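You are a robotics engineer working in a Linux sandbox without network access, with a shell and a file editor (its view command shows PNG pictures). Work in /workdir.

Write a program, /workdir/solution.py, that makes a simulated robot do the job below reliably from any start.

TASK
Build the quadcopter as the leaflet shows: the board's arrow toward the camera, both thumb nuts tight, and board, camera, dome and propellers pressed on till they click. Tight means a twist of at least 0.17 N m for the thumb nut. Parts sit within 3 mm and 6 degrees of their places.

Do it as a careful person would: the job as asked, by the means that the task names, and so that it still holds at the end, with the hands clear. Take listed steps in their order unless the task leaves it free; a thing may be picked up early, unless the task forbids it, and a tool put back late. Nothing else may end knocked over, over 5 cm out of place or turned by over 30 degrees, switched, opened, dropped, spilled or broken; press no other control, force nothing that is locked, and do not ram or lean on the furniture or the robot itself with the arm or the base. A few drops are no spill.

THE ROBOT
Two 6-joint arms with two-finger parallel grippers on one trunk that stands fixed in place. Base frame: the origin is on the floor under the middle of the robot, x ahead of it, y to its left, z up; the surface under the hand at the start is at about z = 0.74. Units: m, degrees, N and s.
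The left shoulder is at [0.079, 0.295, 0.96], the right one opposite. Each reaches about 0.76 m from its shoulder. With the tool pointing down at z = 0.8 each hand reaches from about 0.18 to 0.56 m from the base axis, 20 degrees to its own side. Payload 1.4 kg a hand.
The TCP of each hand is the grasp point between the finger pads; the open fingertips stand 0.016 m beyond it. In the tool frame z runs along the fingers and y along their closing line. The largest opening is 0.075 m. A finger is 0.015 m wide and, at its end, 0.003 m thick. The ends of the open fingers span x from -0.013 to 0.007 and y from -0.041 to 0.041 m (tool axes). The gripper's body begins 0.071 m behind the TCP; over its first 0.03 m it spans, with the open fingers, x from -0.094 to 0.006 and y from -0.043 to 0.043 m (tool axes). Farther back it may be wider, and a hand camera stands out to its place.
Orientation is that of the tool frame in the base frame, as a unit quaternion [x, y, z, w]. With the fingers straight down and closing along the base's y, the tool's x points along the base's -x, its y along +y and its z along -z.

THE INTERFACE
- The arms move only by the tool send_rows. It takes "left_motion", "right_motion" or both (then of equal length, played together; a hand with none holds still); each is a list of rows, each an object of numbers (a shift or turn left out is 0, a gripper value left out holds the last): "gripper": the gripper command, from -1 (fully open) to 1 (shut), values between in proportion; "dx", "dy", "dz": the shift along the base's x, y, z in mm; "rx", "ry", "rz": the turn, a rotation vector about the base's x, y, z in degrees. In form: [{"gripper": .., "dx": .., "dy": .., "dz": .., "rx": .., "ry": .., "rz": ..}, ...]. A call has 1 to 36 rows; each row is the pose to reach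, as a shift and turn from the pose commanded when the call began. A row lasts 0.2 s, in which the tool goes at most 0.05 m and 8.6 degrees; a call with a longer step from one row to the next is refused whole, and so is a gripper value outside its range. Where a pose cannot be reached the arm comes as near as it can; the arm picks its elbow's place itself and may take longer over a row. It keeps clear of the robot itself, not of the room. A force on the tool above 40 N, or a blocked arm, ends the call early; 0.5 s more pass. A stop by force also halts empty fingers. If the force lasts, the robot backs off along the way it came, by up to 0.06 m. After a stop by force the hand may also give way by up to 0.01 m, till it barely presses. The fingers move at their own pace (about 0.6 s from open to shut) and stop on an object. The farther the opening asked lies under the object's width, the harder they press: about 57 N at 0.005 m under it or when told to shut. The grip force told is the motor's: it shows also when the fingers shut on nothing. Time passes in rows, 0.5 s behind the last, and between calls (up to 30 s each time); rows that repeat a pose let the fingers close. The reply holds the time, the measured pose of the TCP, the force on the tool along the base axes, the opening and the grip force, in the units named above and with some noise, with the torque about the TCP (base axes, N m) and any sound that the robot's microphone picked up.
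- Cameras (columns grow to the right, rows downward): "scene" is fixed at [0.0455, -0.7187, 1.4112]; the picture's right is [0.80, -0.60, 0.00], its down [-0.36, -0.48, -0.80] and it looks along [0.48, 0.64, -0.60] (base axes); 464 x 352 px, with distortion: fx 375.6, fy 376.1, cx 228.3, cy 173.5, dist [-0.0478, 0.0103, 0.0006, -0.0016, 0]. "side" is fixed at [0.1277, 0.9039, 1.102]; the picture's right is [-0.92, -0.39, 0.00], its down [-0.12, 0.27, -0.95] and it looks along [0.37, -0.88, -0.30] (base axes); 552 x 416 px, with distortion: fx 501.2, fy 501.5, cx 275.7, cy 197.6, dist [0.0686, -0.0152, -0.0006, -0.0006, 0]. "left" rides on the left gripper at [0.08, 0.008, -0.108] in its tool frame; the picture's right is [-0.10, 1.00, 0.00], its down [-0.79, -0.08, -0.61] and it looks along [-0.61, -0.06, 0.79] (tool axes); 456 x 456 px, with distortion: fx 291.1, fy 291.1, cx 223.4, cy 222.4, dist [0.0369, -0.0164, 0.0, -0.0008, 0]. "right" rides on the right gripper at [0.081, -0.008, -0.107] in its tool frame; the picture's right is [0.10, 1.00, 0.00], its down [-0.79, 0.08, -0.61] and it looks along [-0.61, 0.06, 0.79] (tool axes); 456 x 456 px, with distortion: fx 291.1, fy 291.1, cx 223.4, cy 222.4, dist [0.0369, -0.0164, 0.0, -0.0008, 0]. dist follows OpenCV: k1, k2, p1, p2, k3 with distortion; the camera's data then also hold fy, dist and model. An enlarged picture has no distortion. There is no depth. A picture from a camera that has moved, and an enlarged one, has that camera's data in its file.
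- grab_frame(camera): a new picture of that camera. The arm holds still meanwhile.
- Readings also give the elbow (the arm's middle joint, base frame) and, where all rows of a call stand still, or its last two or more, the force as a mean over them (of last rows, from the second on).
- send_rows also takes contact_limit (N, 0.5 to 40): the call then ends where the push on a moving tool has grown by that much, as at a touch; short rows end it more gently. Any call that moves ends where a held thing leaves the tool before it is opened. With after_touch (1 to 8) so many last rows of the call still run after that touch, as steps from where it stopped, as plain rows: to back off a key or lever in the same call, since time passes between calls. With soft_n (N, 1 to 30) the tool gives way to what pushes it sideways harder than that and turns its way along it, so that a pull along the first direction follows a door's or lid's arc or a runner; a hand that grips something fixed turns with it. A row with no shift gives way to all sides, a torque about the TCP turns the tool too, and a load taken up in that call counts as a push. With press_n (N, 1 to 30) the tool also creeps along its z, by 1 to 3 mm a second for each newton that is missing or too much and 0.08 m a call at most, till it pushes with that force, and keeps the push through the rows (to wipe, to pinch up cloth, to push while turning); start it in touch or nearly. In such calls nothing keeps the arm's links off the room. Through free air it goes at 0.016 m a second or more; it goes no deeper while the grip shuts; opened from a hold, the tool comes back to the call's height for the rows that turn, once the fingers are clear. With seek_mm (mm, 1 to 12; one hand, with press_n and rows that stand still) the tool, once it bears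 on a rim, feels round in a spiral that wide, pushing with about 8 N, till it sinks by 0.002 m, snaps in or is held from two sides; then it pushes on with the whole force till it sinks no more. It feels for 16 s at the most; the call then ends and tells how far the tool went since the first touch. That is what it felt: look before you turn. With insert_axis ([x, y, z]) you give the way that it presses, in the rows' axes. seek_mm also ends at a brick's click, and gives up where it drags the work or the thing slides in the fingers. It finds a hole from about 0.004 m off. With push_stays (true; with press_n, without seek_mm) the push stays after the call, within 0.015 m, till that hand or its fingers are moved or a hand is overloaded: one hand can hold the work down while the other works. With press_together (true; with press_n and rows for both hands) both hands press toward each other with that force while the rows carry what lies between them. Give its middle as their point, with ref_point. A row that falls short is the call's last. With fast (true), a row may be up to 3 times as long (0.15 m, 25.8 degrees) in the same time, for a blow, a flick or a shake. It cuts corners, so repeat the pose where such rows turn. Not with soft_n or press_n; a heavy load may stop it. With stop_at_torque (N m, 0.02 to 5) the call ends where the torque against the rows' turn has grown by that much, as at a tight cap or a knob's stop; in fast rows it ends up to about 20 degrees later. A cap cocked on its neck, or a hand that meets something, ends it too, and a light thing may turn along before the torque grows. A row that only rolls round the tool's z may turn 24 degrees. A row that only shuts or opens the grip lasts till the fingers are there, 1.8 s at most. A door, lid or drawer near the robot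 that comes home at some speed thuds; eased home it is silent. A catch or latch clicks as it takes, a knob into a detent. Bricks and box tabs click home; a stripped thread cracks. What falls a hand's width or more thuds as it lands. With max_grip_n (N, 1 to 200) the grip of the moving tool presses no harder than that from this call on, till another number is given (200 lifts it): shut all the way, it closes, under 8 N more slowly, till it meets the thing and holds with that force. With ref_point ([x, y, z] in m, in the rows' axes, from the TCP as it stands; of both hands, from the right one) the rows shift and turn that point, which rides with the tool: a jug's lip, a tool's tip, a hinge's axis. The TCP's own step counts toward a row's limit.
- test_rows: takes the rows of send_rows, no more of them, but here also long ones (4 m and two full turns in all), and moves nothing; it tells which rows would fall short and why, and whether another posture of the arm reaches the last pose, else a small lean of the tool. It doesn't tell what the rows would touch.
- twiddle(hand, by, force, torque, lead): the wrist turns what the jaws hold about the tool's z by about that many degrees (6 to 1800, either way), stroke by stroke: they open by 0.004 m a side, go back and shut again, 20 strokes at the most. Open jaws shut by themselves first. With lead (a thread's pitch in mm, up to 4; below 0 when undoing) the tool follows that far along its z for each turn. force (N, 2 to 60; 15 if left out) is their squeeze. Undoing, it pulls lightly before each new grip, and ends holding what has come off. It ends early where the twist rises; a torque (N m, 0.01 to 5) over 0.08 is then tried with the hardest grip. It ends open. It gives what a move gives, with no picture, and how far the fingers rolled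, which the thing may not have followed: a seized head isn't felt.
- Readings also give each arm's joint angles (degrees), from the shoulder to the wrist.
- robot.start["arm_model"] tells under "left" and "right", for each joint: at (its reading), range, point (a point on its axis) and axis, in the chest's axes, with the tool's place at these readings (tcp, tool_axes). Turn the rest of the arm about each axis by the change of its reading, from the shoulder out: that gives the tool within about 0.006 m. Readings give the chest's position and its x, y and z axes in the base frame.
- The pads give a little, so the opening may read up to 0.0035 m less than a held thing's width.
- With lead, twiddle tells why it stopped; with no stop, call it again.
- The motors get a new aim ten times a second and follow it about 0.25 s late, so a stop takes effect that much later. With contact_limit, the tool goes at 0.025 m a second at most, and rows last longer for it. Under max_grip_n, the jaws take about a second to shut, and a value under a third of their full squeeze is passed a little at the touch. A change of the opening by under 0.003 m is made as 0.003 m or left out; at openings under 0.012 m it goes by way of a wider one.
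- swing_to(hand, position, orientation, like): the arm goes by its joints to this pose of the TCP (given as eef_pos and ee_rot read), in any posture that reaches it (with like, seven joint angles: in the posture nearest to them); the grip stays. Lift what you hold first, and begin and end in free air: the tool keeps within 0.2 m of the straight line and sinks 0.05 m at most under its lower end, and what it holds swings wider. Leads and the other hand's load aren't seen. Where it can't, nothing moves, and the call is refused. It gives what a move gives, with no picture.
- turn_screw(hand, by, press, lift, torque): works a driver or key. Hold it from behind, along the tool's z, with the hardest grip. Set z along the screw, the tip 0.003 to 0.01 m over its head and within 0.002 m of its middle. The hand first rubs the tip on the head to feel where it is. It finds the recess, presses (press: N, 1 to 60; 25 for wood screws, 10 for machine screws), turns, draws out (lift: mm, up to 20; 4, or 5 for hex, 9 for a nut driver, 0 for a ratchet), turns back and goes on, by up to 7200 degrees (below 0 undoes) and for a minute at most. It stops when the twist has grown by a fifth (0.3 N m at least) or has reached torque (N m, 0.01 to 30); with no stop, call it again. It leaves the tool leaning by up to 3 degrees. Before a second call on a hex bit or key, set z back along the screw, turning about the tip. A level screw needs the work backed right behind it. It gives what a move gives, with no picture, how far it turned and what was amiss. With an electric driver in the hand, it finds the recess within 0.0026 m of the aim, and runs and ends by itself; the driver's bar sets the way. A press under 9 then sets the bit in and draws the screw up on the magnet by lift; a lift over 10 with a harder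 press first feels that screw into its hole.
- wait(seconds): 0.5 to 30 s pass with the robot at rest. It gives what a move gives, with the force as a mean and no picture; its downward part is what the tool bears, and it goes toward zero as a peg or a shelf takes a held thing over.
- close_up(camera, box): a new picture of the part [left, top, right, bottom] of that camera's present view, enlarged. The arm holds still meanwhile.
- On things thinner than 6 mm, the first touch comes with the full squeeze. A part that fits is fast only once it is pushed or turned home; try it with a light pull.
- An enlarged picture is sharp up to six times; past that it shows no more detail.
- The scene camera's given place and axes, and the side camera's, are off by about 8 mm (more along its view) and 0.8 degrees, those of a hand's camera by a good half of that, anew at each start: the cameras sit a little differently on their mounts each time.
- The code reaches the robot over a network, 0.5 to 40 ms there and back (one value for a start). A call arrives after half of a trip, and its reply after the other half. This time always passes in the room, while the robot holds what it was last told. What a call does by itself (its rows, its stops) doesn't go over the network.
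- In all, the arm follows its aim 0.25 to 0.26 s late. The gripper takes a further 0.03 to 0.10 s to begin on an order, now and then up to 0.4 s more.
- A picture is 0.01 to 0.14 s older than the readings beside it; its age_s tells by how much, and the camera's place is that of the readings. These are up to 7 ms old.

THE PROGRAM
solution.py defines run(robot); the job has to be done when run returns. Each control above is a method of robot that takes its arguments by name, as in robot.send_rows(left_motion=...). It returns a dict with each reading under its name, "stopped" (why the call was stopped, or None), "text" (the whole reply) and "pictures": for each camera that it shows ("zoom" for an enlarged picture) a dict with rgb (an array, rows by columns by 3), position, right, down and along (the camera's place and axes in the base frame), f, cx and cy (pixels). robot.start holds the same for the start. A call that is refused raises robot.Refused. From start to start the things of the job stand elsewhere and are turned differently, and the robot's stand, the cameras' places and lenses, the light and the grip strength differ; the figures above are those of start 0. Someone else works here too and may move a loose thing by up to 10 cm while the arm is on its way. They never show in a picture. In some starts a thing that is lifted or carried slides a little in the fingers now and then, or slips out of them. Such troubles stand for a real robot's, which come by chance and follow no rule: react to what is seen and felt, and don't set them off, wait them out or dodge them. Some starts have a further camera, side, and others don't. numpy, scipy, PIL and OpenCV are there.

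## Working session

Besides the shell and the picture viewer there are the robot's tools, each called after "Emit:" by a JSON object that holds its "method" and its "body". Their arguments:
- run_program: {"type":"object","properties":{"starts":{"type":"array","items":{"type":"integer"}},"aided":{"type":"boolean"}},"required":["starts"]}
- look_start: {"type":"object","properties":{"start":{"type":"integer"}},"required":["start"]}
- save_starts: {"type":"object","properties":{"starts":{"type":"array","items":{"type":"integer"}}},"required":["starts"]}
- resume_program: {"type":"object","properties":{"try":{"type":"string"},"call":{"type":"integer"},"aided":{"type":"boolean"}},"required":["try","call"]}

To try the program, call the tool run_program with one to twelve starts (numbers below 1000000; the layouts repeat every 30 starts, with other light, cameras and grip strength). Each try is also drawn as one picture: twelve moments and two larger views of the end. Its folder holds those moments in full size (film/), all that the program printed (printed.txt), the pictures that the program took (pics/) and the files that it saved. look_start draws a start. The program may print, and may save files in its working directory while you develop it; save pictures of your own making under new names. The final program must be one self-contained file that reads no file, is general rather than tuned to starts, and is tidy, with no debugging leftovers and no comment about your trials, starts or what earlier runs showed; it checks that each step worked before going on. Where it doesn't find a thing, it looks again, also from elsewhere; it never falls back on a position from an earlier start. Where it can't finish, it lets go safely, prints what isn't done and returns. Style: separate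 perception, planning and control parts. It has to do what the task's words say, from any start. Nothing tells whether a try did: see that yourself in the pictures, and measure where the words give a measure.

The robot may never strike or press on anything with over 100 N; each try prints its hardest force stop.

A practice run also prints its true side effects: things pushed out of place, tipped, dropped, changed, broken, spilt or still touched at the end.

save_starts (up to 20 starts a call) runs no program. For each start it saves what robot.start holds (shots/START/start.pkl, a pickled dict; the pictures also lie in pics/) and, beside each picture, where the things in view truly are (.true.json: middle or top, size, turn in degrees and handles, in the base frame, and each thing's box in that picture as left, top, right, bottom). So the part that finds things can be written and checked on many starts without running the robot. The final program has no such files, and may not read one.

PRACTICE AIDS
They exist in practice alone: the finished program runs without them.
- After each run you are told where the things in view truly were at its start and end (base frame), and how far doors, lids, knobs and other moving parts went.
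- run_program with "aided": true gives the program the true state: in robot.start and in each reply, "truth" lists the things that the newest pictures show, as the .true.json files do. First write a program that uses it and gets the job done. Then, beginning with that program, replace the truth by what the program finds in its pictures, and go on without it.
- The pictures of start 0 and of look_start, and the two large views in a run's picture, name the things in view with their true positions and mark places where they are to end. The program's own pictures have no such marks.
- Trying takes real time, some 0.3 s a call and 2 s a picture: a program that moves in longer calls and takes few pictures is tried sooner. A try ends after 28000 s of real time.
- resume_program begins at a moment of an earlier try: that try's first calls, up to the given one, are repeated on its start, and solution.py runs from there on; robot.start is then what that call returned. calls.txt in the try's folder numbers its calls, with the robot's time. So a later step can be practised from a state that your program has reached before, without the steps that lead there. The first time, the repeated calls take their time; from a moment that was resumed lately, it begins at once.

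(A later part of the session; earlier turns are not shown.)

View /workdir/v/a.png

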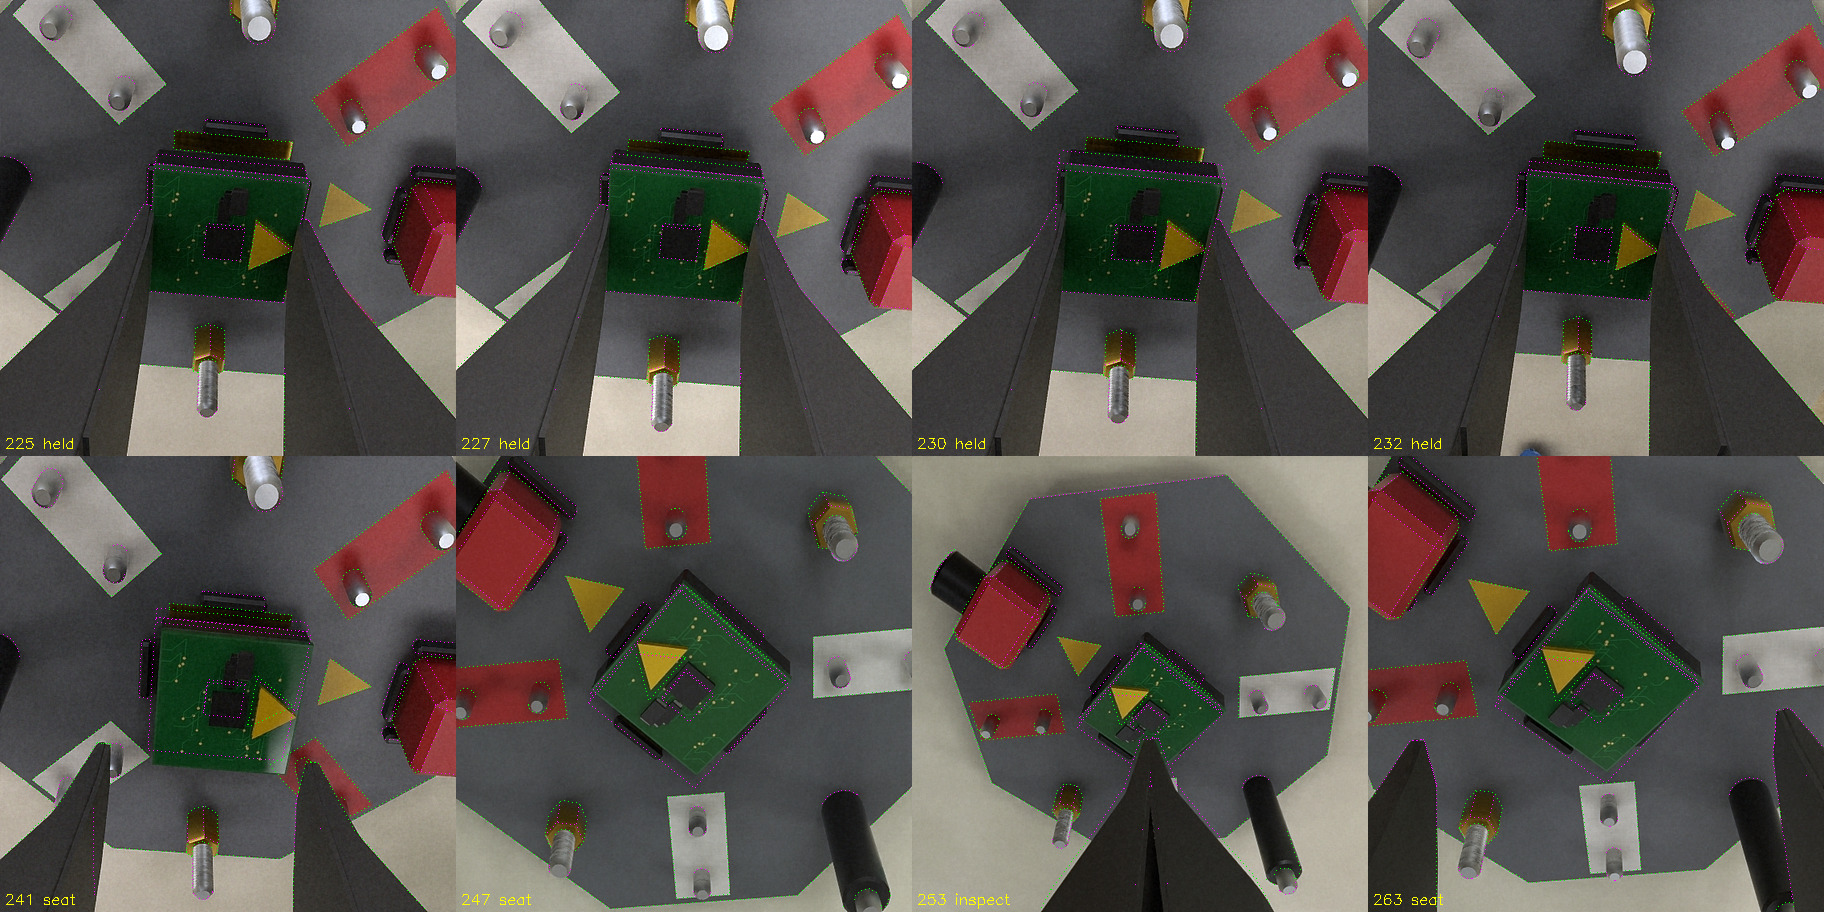

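```bash
cd /workdir && sed -n 70,178p src/d_fit.py; cat src/f_belief.py
```

```text
        keep = np.nonzero(view.holds(pixels, margin))[0]
        n, own = len(keep), seen[keep, 2]
        sides = np.vstack([pixels[keep] - 1.2 * normals[keep], pixels[keep] + 1.2 * normals[keep]])
        depth, body, feature, normal = cast_all([(model, T), *others], view.rays(sides))
        slack = 0.6 * MM + 4 * own / view.f
        near = np.minimum(depth[:n], depth[n:])
        change = feature[n:] - feature[:n]
        contrast = np.linalg.norm(change, axis=1)
        shaped = (np.sum(normal[:n] * normal[n:], axis=1) < 0.88) | (np.abs(depth[:n] - depth[n:]) > 2 * slack)
        shown = ((np.abs(near - own) < slack) & (np.where(depth[:n] < depth[n:], body[:n], body[n:]) == 0)
                 & ((contrast > 0.05) | shaped))
        keep, contrast, change = keep[shown], contrast[shown], change[shown]
        self.points, self.normals, self.edge, self.share = points[keep], normals[keep], edge[keep], share[keep]
        self.signed = contrast > 0.4
        self.change = unit(change) * self.signed[:, None]
        self.weights = np.where(self.signed, 1.0, 0.4)

    def __len__(self):
        return len(self.points)

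    def slopes(self, view, T):
        """How far each point moves across its edge (pixels) for a twist of the model in its own frame."""
        seen = apply(T, self.points)
        across = np.c_[self.normals, -np.sum(self.normals * seen[:, :2], axis=1) / seen[:, 2]] * view.f / seen[:, 2:]
        across = across @ T[:3, :3]
        return np.c_[across, np.cross(self.points, across)]

    def search(self, view, T, reach, most=3):
        """Offsets (pixels) and strengths of the likeliest edges that lie across each point."""
        sigma = 0.8 if reach < 9 else 1.2
        steps = np.arange(-math.ceil(reach) - 2, math.ceil(reach) + 3, dtype=np.float32)
        pixels = view.pixels(apply(T, self.points))
        lines = pixels[:, None] + steps[None, :, None] * self.normals[:, None]
        along = np.c_[self.normals[:, 1], -self.normals[:, 0]][:, None]
        profile = sum(cv2.remap(view.smooth(sigma), (lines + k * along).astype(np.float32), None, cv2.INTER_LINEAR,
                                borderMode=cv2.BORDER_REPLICATE) for k in (-1.5, 0, 1.5)) / 3
        slope = (profile[:, 2:] - profile[:, :-2]) / 2
        rise = np.where(self.signed[:, None], np.einsum('nkc,nc->nk', slope, self.change), np.linalg.norm(slope, axis=2))
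        left, middle, right = rise[:, :-2], rise[:, 1:-1], rise[:, 2:]
        strength = np.where((middle > left) & (middle >= right), np.maximum(middle, 0), 0) / (profile[:, 2:-2, 0] + 0.25)
        offsets = steps[2:-2] + 0.5 * (left - right) / np.minimum(left - 2 * middle + right, -1e-9)
        best = np.argsort(-strength, axis=1)[:, :most]
        strength = np.take_along_axis(strength, best, axis=1)
        half = np.where(self.signed, 0.045, 0.018)[:, None]
        return (np.where(strength > 0, np.take_along_axis(offsets, best, axis=1), 0.0),
                strength ** 2 / (strength ** 2 + half ** 2))

    def correlate(self, view, T, shrink, reach):
        """How well the outline matches the view at each shift of up to reach pixels, in steps of shrink."""
        r, field = min(math.ceil(reach / shrink), view.MARGIN - 1), view.field(shrink)
        spots = np.rint(view.pixels(apply(T, self.points)) / shrink).astype(int) + view.MARGIN - r
        nx, ny = self.normals[:, :1], self.normals[:, 1:]
        plain = (self.weights * ~self.signed)[:, None]
        wanted = np.c_[self.change * nx, self.change * ny, (nx * nx - ny * ny) * plain, 2 * nx * ny * plain]
        scores = sum(field[row:row + 2 * r + 1, column:column + 2 * r + 1] @ values
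                     for (column, row), values in zip(spots, wanted.astype(np.float32)))
        return scores / self.weights.sum()


class Fit:
    """A model's pose in the camera, the share of its edges that were found there, and their number.

    What the picture alone says is kept as the curvature (information) and the slope (pull) of its log-likelihood.
    """

    def __init__(self, T, score=0.0, count=0.0, information=np.zeros((6, 6)), pull=np.zeros(6)):
        self.T, self.score, self.count, self.information, self.pull = T, score, count, information, pull


def refine(views, model, T, covariance, others=(), reaches=(12, 6, 3), prior=None):
    """Moves the model until its edges lie on those of the views, which share one camera pose."""
    prior, stiffness = T if prior is None else prior, np.linalg.inv(covariance)
    fit = Fit(T)
    for reach in reaches:
        found = []
        for view in views:
            outline = Outline(view, model, T, others, spacing=6.0 if reach > 4 else 4.0)
            if len(outline):
                found.append((outline.slopes(view, T), *outline.search(view, T, reach), outline.weights))
        if not found:
            return Fit(T)
        slopes, offsets, strengths, weights = (np.concatenate(column) for column in zip(*found))
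        away, step = twist_of(inv(prior) @ T), np.zeros(6)
        trust = min(0.5, 60 / weights.sum())
        for sigma in np.geomspace(0.6 * reach, max(0.7, 0.12 * reach), 9):
            misses = offsets - (slopes @ step)[:, None]
            likely = strengths * np.exp(-0.5 * (misses / sigma) ** 2)
            belief = likely / (likely.sum(axis=1, keepdims=True) + 0.15) * weights[:, None] * trust / min(sigma, 2) ** 2
            normal = (slopes * belief.sum(axis=1, keepdims=True)).T @ slopes + stiffness
            step = np.linalg.solve(normal, slopes.T @ (belief * offsets).sum(axis=1) - stiffness @ away)
        T = T @ twist(step)
        misses = offsets - (slopes @ step)[:, None]
        matched = (strengths * np.exp(-0.5 * (misses / 1.5) ** 2)).max(axis=1)
        fit = Fit(T, float(weights @ matched / weights.sum()), float(weights.sum()), normal - stiffness,
                  stiffness @ (away + step))
    return fit


def shift_into_place(view, model, T, others, reach):
    """Tries the model at all shifts of up to reach pixels; gives the best pose and how well it matches."""
    shrink = int(np.clip(round(reach / 20), 1, 4))
    outline = Outline(view, model, T, others, spacing=2.0 + 1.5 * shrink)
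    if len(outline) < 8:
        return T, 0.0
    scores = outline.correlate(view, T, shrink, reach)
    row, column = np.unravel_index(np.argmax(scores), scores.shape)
    middle = apply(T, outline.points).mean(axis=0)
    goal = view.pixels(middle) + (np.array([column, row]) - len(scores) // 2) * shrink
    return pose(turn(np.cross(unit(middle), unit(np.r_[view.rays(goal), 1])))) @ T, float(scores[row, column])
# ======================================================================================
# Perception: what is believed about the parts and the arms
# ======================================================================================

SOLIDS = {'hub': hub_solids, 'camera': camera_solids, 'board': board_solids, 'arm': arm_solids, 'plate': plate_solids,
          'nut': nut_solids, 'guard': guard_solids, 'prop': prop_solids, 'battery': battery_solids, 'dome': dome_solids}
KIT = [('hub', 'grey', 1), ('plate', 'black', 1), ('battery', 'teal', 1), ('arm', 'red', 2), ('arm', 'white', 2),
       ('guard', 'yellow', 4), ('prop', 'blue', 2), ('prop', 'orange', 2), ('board', 'green', 1), ('camera', 'red', 1),
       ('nut', 'purple', 2), ('dome', 'white', 1)]
# The turn after which a part looks the same again; 0 for round ones.
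PERIODS = {'plate': 180, 'battery': 180, 'prop': 180, 'nut': 0, 'dome': 0}


class Part:
    """A piece of the kit. It is 'unseen', 'loose' on the table, 'held' by a hand, or 'mounted' on another part."""

    def __init__(self, kind, colour):
        self.kind, self.colour, self.period = kind, colour, PERIODS.get(kind, 360)
        self.model = Model(SOLIDS[kind](colour))
        self.state, self.parent, self.local, self.sought = 'unseen', None, None, False

    def __str__(self):
        return f'{self.colour} {self.kind}'

    @property
    def T(self):
        return self.local if self.parent is None else self.parent.T @ self.local

    @property
    def middle(self):
        return apply(self.T, (self.model.corners.min(axis=0) + self.model.corners.max(axis=0)) / 2)

    @property
    def root(self):
        return self.parent.root if isinstance(self.parent, Part) else self

    def rides_on(self, other):
        return self.parent is other or (isinstance(self.parent, Part) and self.parent.rides_on(other))


class Belief:
    """A Kalman filter over both arms' errors and over each part's shift and turn on what carries it."""

    def __init__(self, hands, parts):
        sizes = [len(Gauge.DOUBT)] * len(hands) + [3] * len(parts)
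        ends = np.cumsum(sizes)
        self.span = {thing: np.arange(end - size, end) for thing, size, end in zip([*hands, *parts], sizes, ends)}
        self.P = np.diag(np.r_[np.tile(Gauge.DOUBT, len(hands)), np.zeros(3 * len(parts))] ** 2)
        self.last = {hand: hand.angles for hand in hands}

    def forget(self, part, shift_mm, turn_deg):
        """Drops what is known of a part's place, but for the given doubt."""
        self.P[self.span[part], :] = self.P[:, self.span[part]] = 0
        self.doubt(part, shift_mm, turn_deg)

    def doubt(self, part, shift_mm, turn_deg):
        span = self.span[part]
        self.P[span, span] += np.array([shift_mm * MM, shift_mm * MM, turn_deg * DEG]) ** 2

    def note_move(self, hand):
        """Lets the passing part of an arm's error fade as its joints move."""
        travel = length(hand.angles - self.last[hand])
        if travel > 0.05:
            kept, play = 0.85 * math.exp(-travel / 20), self.span[hand][Gauge.PLAY]
            hand.gauge.error[Gauge.PLAY] *= kept
            self.P[play, :] *= kept
            self.P[:, play] *= kept
            self.P[play, play] += (1 - kept ** 2) * Gauge.DOUBT[Gauge.PLAY] ** 2
            self.P[self.span[hand], self.span[hand]] += (0.01 * Gauge.DOUBT) ** 2 * min(1.0, travel / 30)
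            self.last[hand] = hand.angles

    def _slopes(self, hand, part):
        """A part's pose in a hand's camera, and its twist there for each entry of the state."""
        tool, arm = hand.gauge.truly(hand.angles)
        T, slopes, link = part.T, np.zeros((6, len(self.P))), part
        slopes[:, self.span[hand]] = -adjoint(inv(T) @ tool) @ arm
        while link is not None:
            slopes[:, self.span[link]] = adjoint(inv(T) @ link.T @ pose(link.local[:3, :3].T))[:, [0, 1, 5]]
            link = link.parent
        return inv(tool @ hand.mount) @ T, slopes

    def expect(self, hand, part):
        """Where a hand's camera should see a part, and the covariance of that."""
        T, slopes = self._slopes(hand, part)
        return T, slopes @ self.P @ slopes.T + spread(0.3, 0.3)

    def _weigh(self, hand, part, fit):
        T, slopes = self._slopes(hand, part)
        covariance = np.linalg.inv(fit.information + np.linalg.inv(spread(100, 60)))
        miss = twist_of(inv(T) @ fit.T) + covariance @ fit.pull
        noise = 4 * covariance + spread(0.25, (0.4, 0.4, 0.3 if part.period else 180))
        return miss, slopes, slopes @ self.P @ slopes.T + noise

    def surprise(self, hand, part, fit):
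        """The squared Mahalanobis distance of a fit from what was expected."""
        miss, _, total = self._weigh(hand, part, fit)
        return float(miss @ np.linalg.solve(total, miss))

    def update(self, hand, part, fit):
        miss, slopes, total = self._weigh(hand, part, fit)
        total = total * max(1.0, miss @ np.linalg.solve(total, miss) / 12)
        gain = np.linalg.solve(total, slopes @ self.P).T
        step, shrink = gain @ miss, gain @ slopes @ self.P
        self.P -= (shrink + shrink.T) / 2
        for thing, span in self.span.items():
            if not isinstance(thing, Part):
                thing.gauge.error += step[span]
            elif thing.state in ('loose', 'mounted'):
                dx, dy, yaw = step[span]
                thing.local = pose(turn([0, 0, yaw]) @ thing.local[:3, :3], thing.local[:3, 3] + (dx, dy, 0))
```

```bash
cd /workdir && grep -E "MOVE|SETBACK|RAKED|LOST" runs/042_start127/log.txt | cut -c1-150 | tail -32; c=$(grep "SETBACK the grey" runs/042_start127/log.txt | head -1 | cut -d' ' -f1); awk -v c=$c '$1>=c-8 && $1<=c+9' runs/042_start127/log.txt | grep -E "hub|held|SETB" | cut -c1-170;  grep -E "MOVE|SETBACK|RAKED|LOST" runs/042_start143/log.txt | cut -c1-150 | head -24
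```

```text
966 1066s RAKED blue prop loose [ 76.88 -37.77] 81.10 [ 75.38 -37.56] 82.93 [ 68.36 -37.34] 121.16
966 1066s MOVE blue prop right 14.47 tilt 52.00 [ 75.38 -37.56] [ 66.83 -36.98] 122.55 aside
989 1096s RAKED blue prop loose [ 75.61 -37.66] 81.10 [ 69.14 -36.8 ] 77.87 [ 66.83 -36.98] 122.55
989 1096s MOVE blue prop right 9.46 tilt 40.00 [ 69.14 -36.8 ] [ 53. -36.] 30.00 aside
1007 1112s MOVE blue prop right 1.79 tilt 0.00 [ 52.96 -35.97] [ 46.54 -12.13] -49.33 seat
1035 1140s MOVE teal battery left 11.07 tilt 40.00 [66.16  9.46] [63.84 10.89] 46.93 aside
1051 1164s RAKED teal battery loose [66.15  9.47] 8.55 [63.93  9.83] 31.62 [63.84 10.89] 46.93
1051 1164s MOVE teal battery left 4.96 tilt 48.00 [63.93  9.83] [49. 18.] 60.00 aside
1070 1180s MOVE teal battery left 0.74 tilt 0.00 [48.9  17.97] [37.3  -2.75] 81.14 seat
1121 1218s MOVE white dome left 13.91 tilt 58.00 [74.58 17.45] [70.14 19.01] -31.20 aside
1136 1238s RAKED white dome loose [74.54 17.46] -0.42 [73.09 17.58] -1.05 [70.14 19.01] -31.20
1136 1238s MOVE white dome left 10.95 tilt 52.00 [73.09 17.58] [67.24 18.18] 20.20 aside
1151 1258s RAKED white dome loose [73.07 17.72] -1.05 [70.94 17.95] -0.33 [67.24 18.18] 20.20
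1151 1258s MOVE white dome left 7.08 tilt 48.00 [70.94 17.95] [57. 18.] 0.00 aside
1171 1275s MOVE white dome left 1.34 tilt 16.00 [57.04 17.97] [43.04 -3.74] -38.63 seat
1186 1285s SETBACK the grey hub is not where it was
1186 1285s MOVE white dome left 0.01 tilt 16.29 [42.96 -3.71] [43.04 -3.74] -38.63 seat
1192 1288s SETBACK the grey hub is not where it was
1192 1288s MOVE white dome left 0.01 tilt 16.23 [42.95 -3.72] [43.04 -3.74] -38.63 seat
1198 1292s SETBACK the grey hub is not where it was
1198 1292s MOVE white dome left 0.01 tilt 16.26 [42.95 -3.74] [43.04 -3.74] -38.63 seat
1204 1296s SETBACK the grey hub is not where it was
1204 1296s MOVE white dome left 0.01 tilt 16.36 [43.05 -3.76] [43.04 -3.74] -38.63 seat
1210 1299s SETBACK the grey hub is not where it was
1210 1299s MOVE white dome left 0.01 tilt 16.24 [42.93 -3.69] [43.04 -3.74] -38.63 seat
1216 1303s SETBACK the grey hub is not where it was
1216 1303s MOVE white dome left 0.01 tilt 16.27 [43.07 -3.74] [43.04 -3.74] -38.63 seat
1222 1306s SETBACK the grey hub is not where it was
1222 1306s MOVE white dome left 0.01 tilt 16.28 [42.89 -3.66] [43.04 -3.74] -38.63 seat
1228 1309s SETBACK the grey hub is not where it was
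1228 1309s MOVE white dome left 0.01 tilt 16.19 [43.1  -3.89] [43.04 -3.74] -38.63 seat
1234 1313s SETBACK the grey hub is not where it was
1180 1282s held white dome 0.69 60.20 [-0.18 -0.01 -0.    0.13  0.1   0.6 ] free 0.71 [-0.22 -0.03  0.01  0.07  0.15  2.21]
1182 1285s follow left grey hub 0.00 9.63 0.44 928.80 4.19 [-0.38  1.17  1.06 -0.22  0.38  1.32]
1183 1285s held white dome 0.71 64.40 [-0.23 -0.02  0.07 -0.09  0.06  0.72] free 0.72 [-0.38  0.04  0.23 -0.03  0.09  1.77]
1184 1285s held white dome 0.74 61.60 [-0.28 -0.01  0.12 -0.01 -0.02  1.05] free 0.74 [-0.4   0.08  0.28  0.11 -0.06  1.68]
1184 1285s follow left grey hub 0.00 18.73 0.46 515.60 1.94 [-0.23  0.96  0.52 -0.44  0.19  0.44]
1185 1285s follow left grey hub 0.00 9.63 0.43 938.20 4.04 [-0.25  1.15  1.03 -0.19  0.36  1.37]
1186 1285s follow left grey hub 0.00 9.78 0.44 900.80 4.28 [-0.34  1.12  1.03 -0.19  0.42  1.39]
1186 1285s SETBACK the grey hub is not where it was
1188 1288s follow left grey hub 0.00 18.37 0.45 886.60 2.82 [-0.26  1.55  1.12 -0.17  0.34  1.71]
1189 1288s held white dome 0.73 66.20 [-0.31  0.02  0.18  0.06 -0.07  0.6 ] free 0.73 [-0.48  0.18  0.37  0.32 -0.08  0.35]
1190 1288s held white dome 0.73 64.60 [-0.29 -0.01  0.15 -0.02 -0.08  0.92] free 0.73 [-0.39  0.09  0.25  0.17 -0.09  0.3 ]
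1190 1288s follow left grey hub 0.00 35.71 0.49 490.60 1.54 [-0.61  1.15  0.56 -0.48  0.1   0.53]
1191 1288s follow left grey hub 0.00 18.37 0.44 894.00 2.50 [-0.51  1.55  1.01 -0.18  0.35  1.63]
1192 1288s follow left grey hub 0.00 18.67 0.45 860.40 2.36 [-0.54  1.5   0.83 -0.19  0.44  1.58]
1192 1288s SETBACK the grey hub is not where it was
1194 1292s follow left grey hub 0.00 23.92 0.43 922.40 1.96 [-0.03  1.44  0.73 -0.14  0.46  1.65]
1195 1292s held white dome 0.72 63.80 [-0.27 -0.04  0.09 -0.11  0.06  0.62] free 0.75 [-0.41  0.04  0.25 -0.03  0.04  1.4 ]
59 56s MOVE purple nut left 0.44 tilt 0.00 [39.36  0.63] [45. 18.] 0.00 aside
78 76s MOVE purple nut right 1.70 tilt 0.00 [34.35 -0.5 ] [ 45. -24.] 0.00 aside
97 95s MOVE white dome right 2.17 tilt 16.00 [45.04  0.8 ] [ 41. -30.] 0.00 aside
115 111s MOVE grey hub right 2.67 tilt 32.00 [ 52.64 -12.25] [40. -4.] -90.00 aside
133 125s MOVE red arm left 2.48 tilt 8.00 [52.37  7.82] [53. 14.] 0.00 aside
154 149s MOVE red arm right 1.49 tilt 0.00 [ 37.83 -19.48] [ 39. -22.] 60.00 aside
173 170s MOVE red camera left 2.99 tilt 0.00 [33.51 11.12] [37. 18.] 180.00 aside
192 190s MOVE red camera left 0.50 tilt 0.00 [37.07 17.92] [34.03 -4.16] -89.86 seat
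215 213s LOST red arm
218 215s LOST purple nut
218 215s LOST blue prop
239 244s MOVE green board left 1.20 tilt 0.00 [40.1  12.38] [39.81 -4.17] -89.94 seat
266 271s MOVE red arm right 1.24 tilt 0.00 [ 39.07 -21.94] [31.41  4.15] 134.90 seat
299 300s MOVE white arm right 2.00 tilt 16.00 [ 52.72 -45.6 ] [ 48.09 -12.56] -45.31 seat
326 323s MOVE white arm left 1.96 tilt 8.00 [39.25 25.16] [48.16  4.16] 44.92 seat
353 347s MOVE red arm left 4.65 tilt 0.00 [52.92 14.07] [ 31.46 -12.5 ] -135.10 seat
379 367s MOVE black plate right 2.11 tilt 0.00 [ 53.36 -29.51] [39.86 -4.11] 89.96 seat
386 378s LOST black plate
386 378s SETBACK the black plate is not where it was
390 383s MOVE purple nut right 0.84 tilt 0.00 [ 44.87 -24.05] [ 47. -38.] 0.00 aside
408 397s MOVE white dome right 0.96 tilt 0.00 [ 41.08 -29.9 ] [ 45. -46.] 0.00 aside
426 412s SETBACK no way is found to go on with the black plate
429 415s SETBACK no way is found to go on with the black plate
431 417s LOST yellow guard
```

```bash
cd /workdir && wc -l src/*
```

```text
   110 src/a_geom.py
   172 src/b_solid.py
   122 src/c_parts.py
   178 src/d_fit.py
   124 src/e_kin.py
   110 src/f_belief.py
   314 src/g_scene.py
   462 src/h_plan.py
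   156 src/i_hand.py
   510 src/j_job.py
     8 src/k_run.py
  2266 total
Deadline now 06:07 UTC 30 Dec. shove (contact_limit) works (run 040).
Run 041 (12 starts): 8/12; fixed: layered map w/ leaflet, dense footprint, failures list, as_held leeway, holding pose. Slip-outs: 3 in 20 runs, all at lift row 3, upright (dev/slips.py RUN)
```

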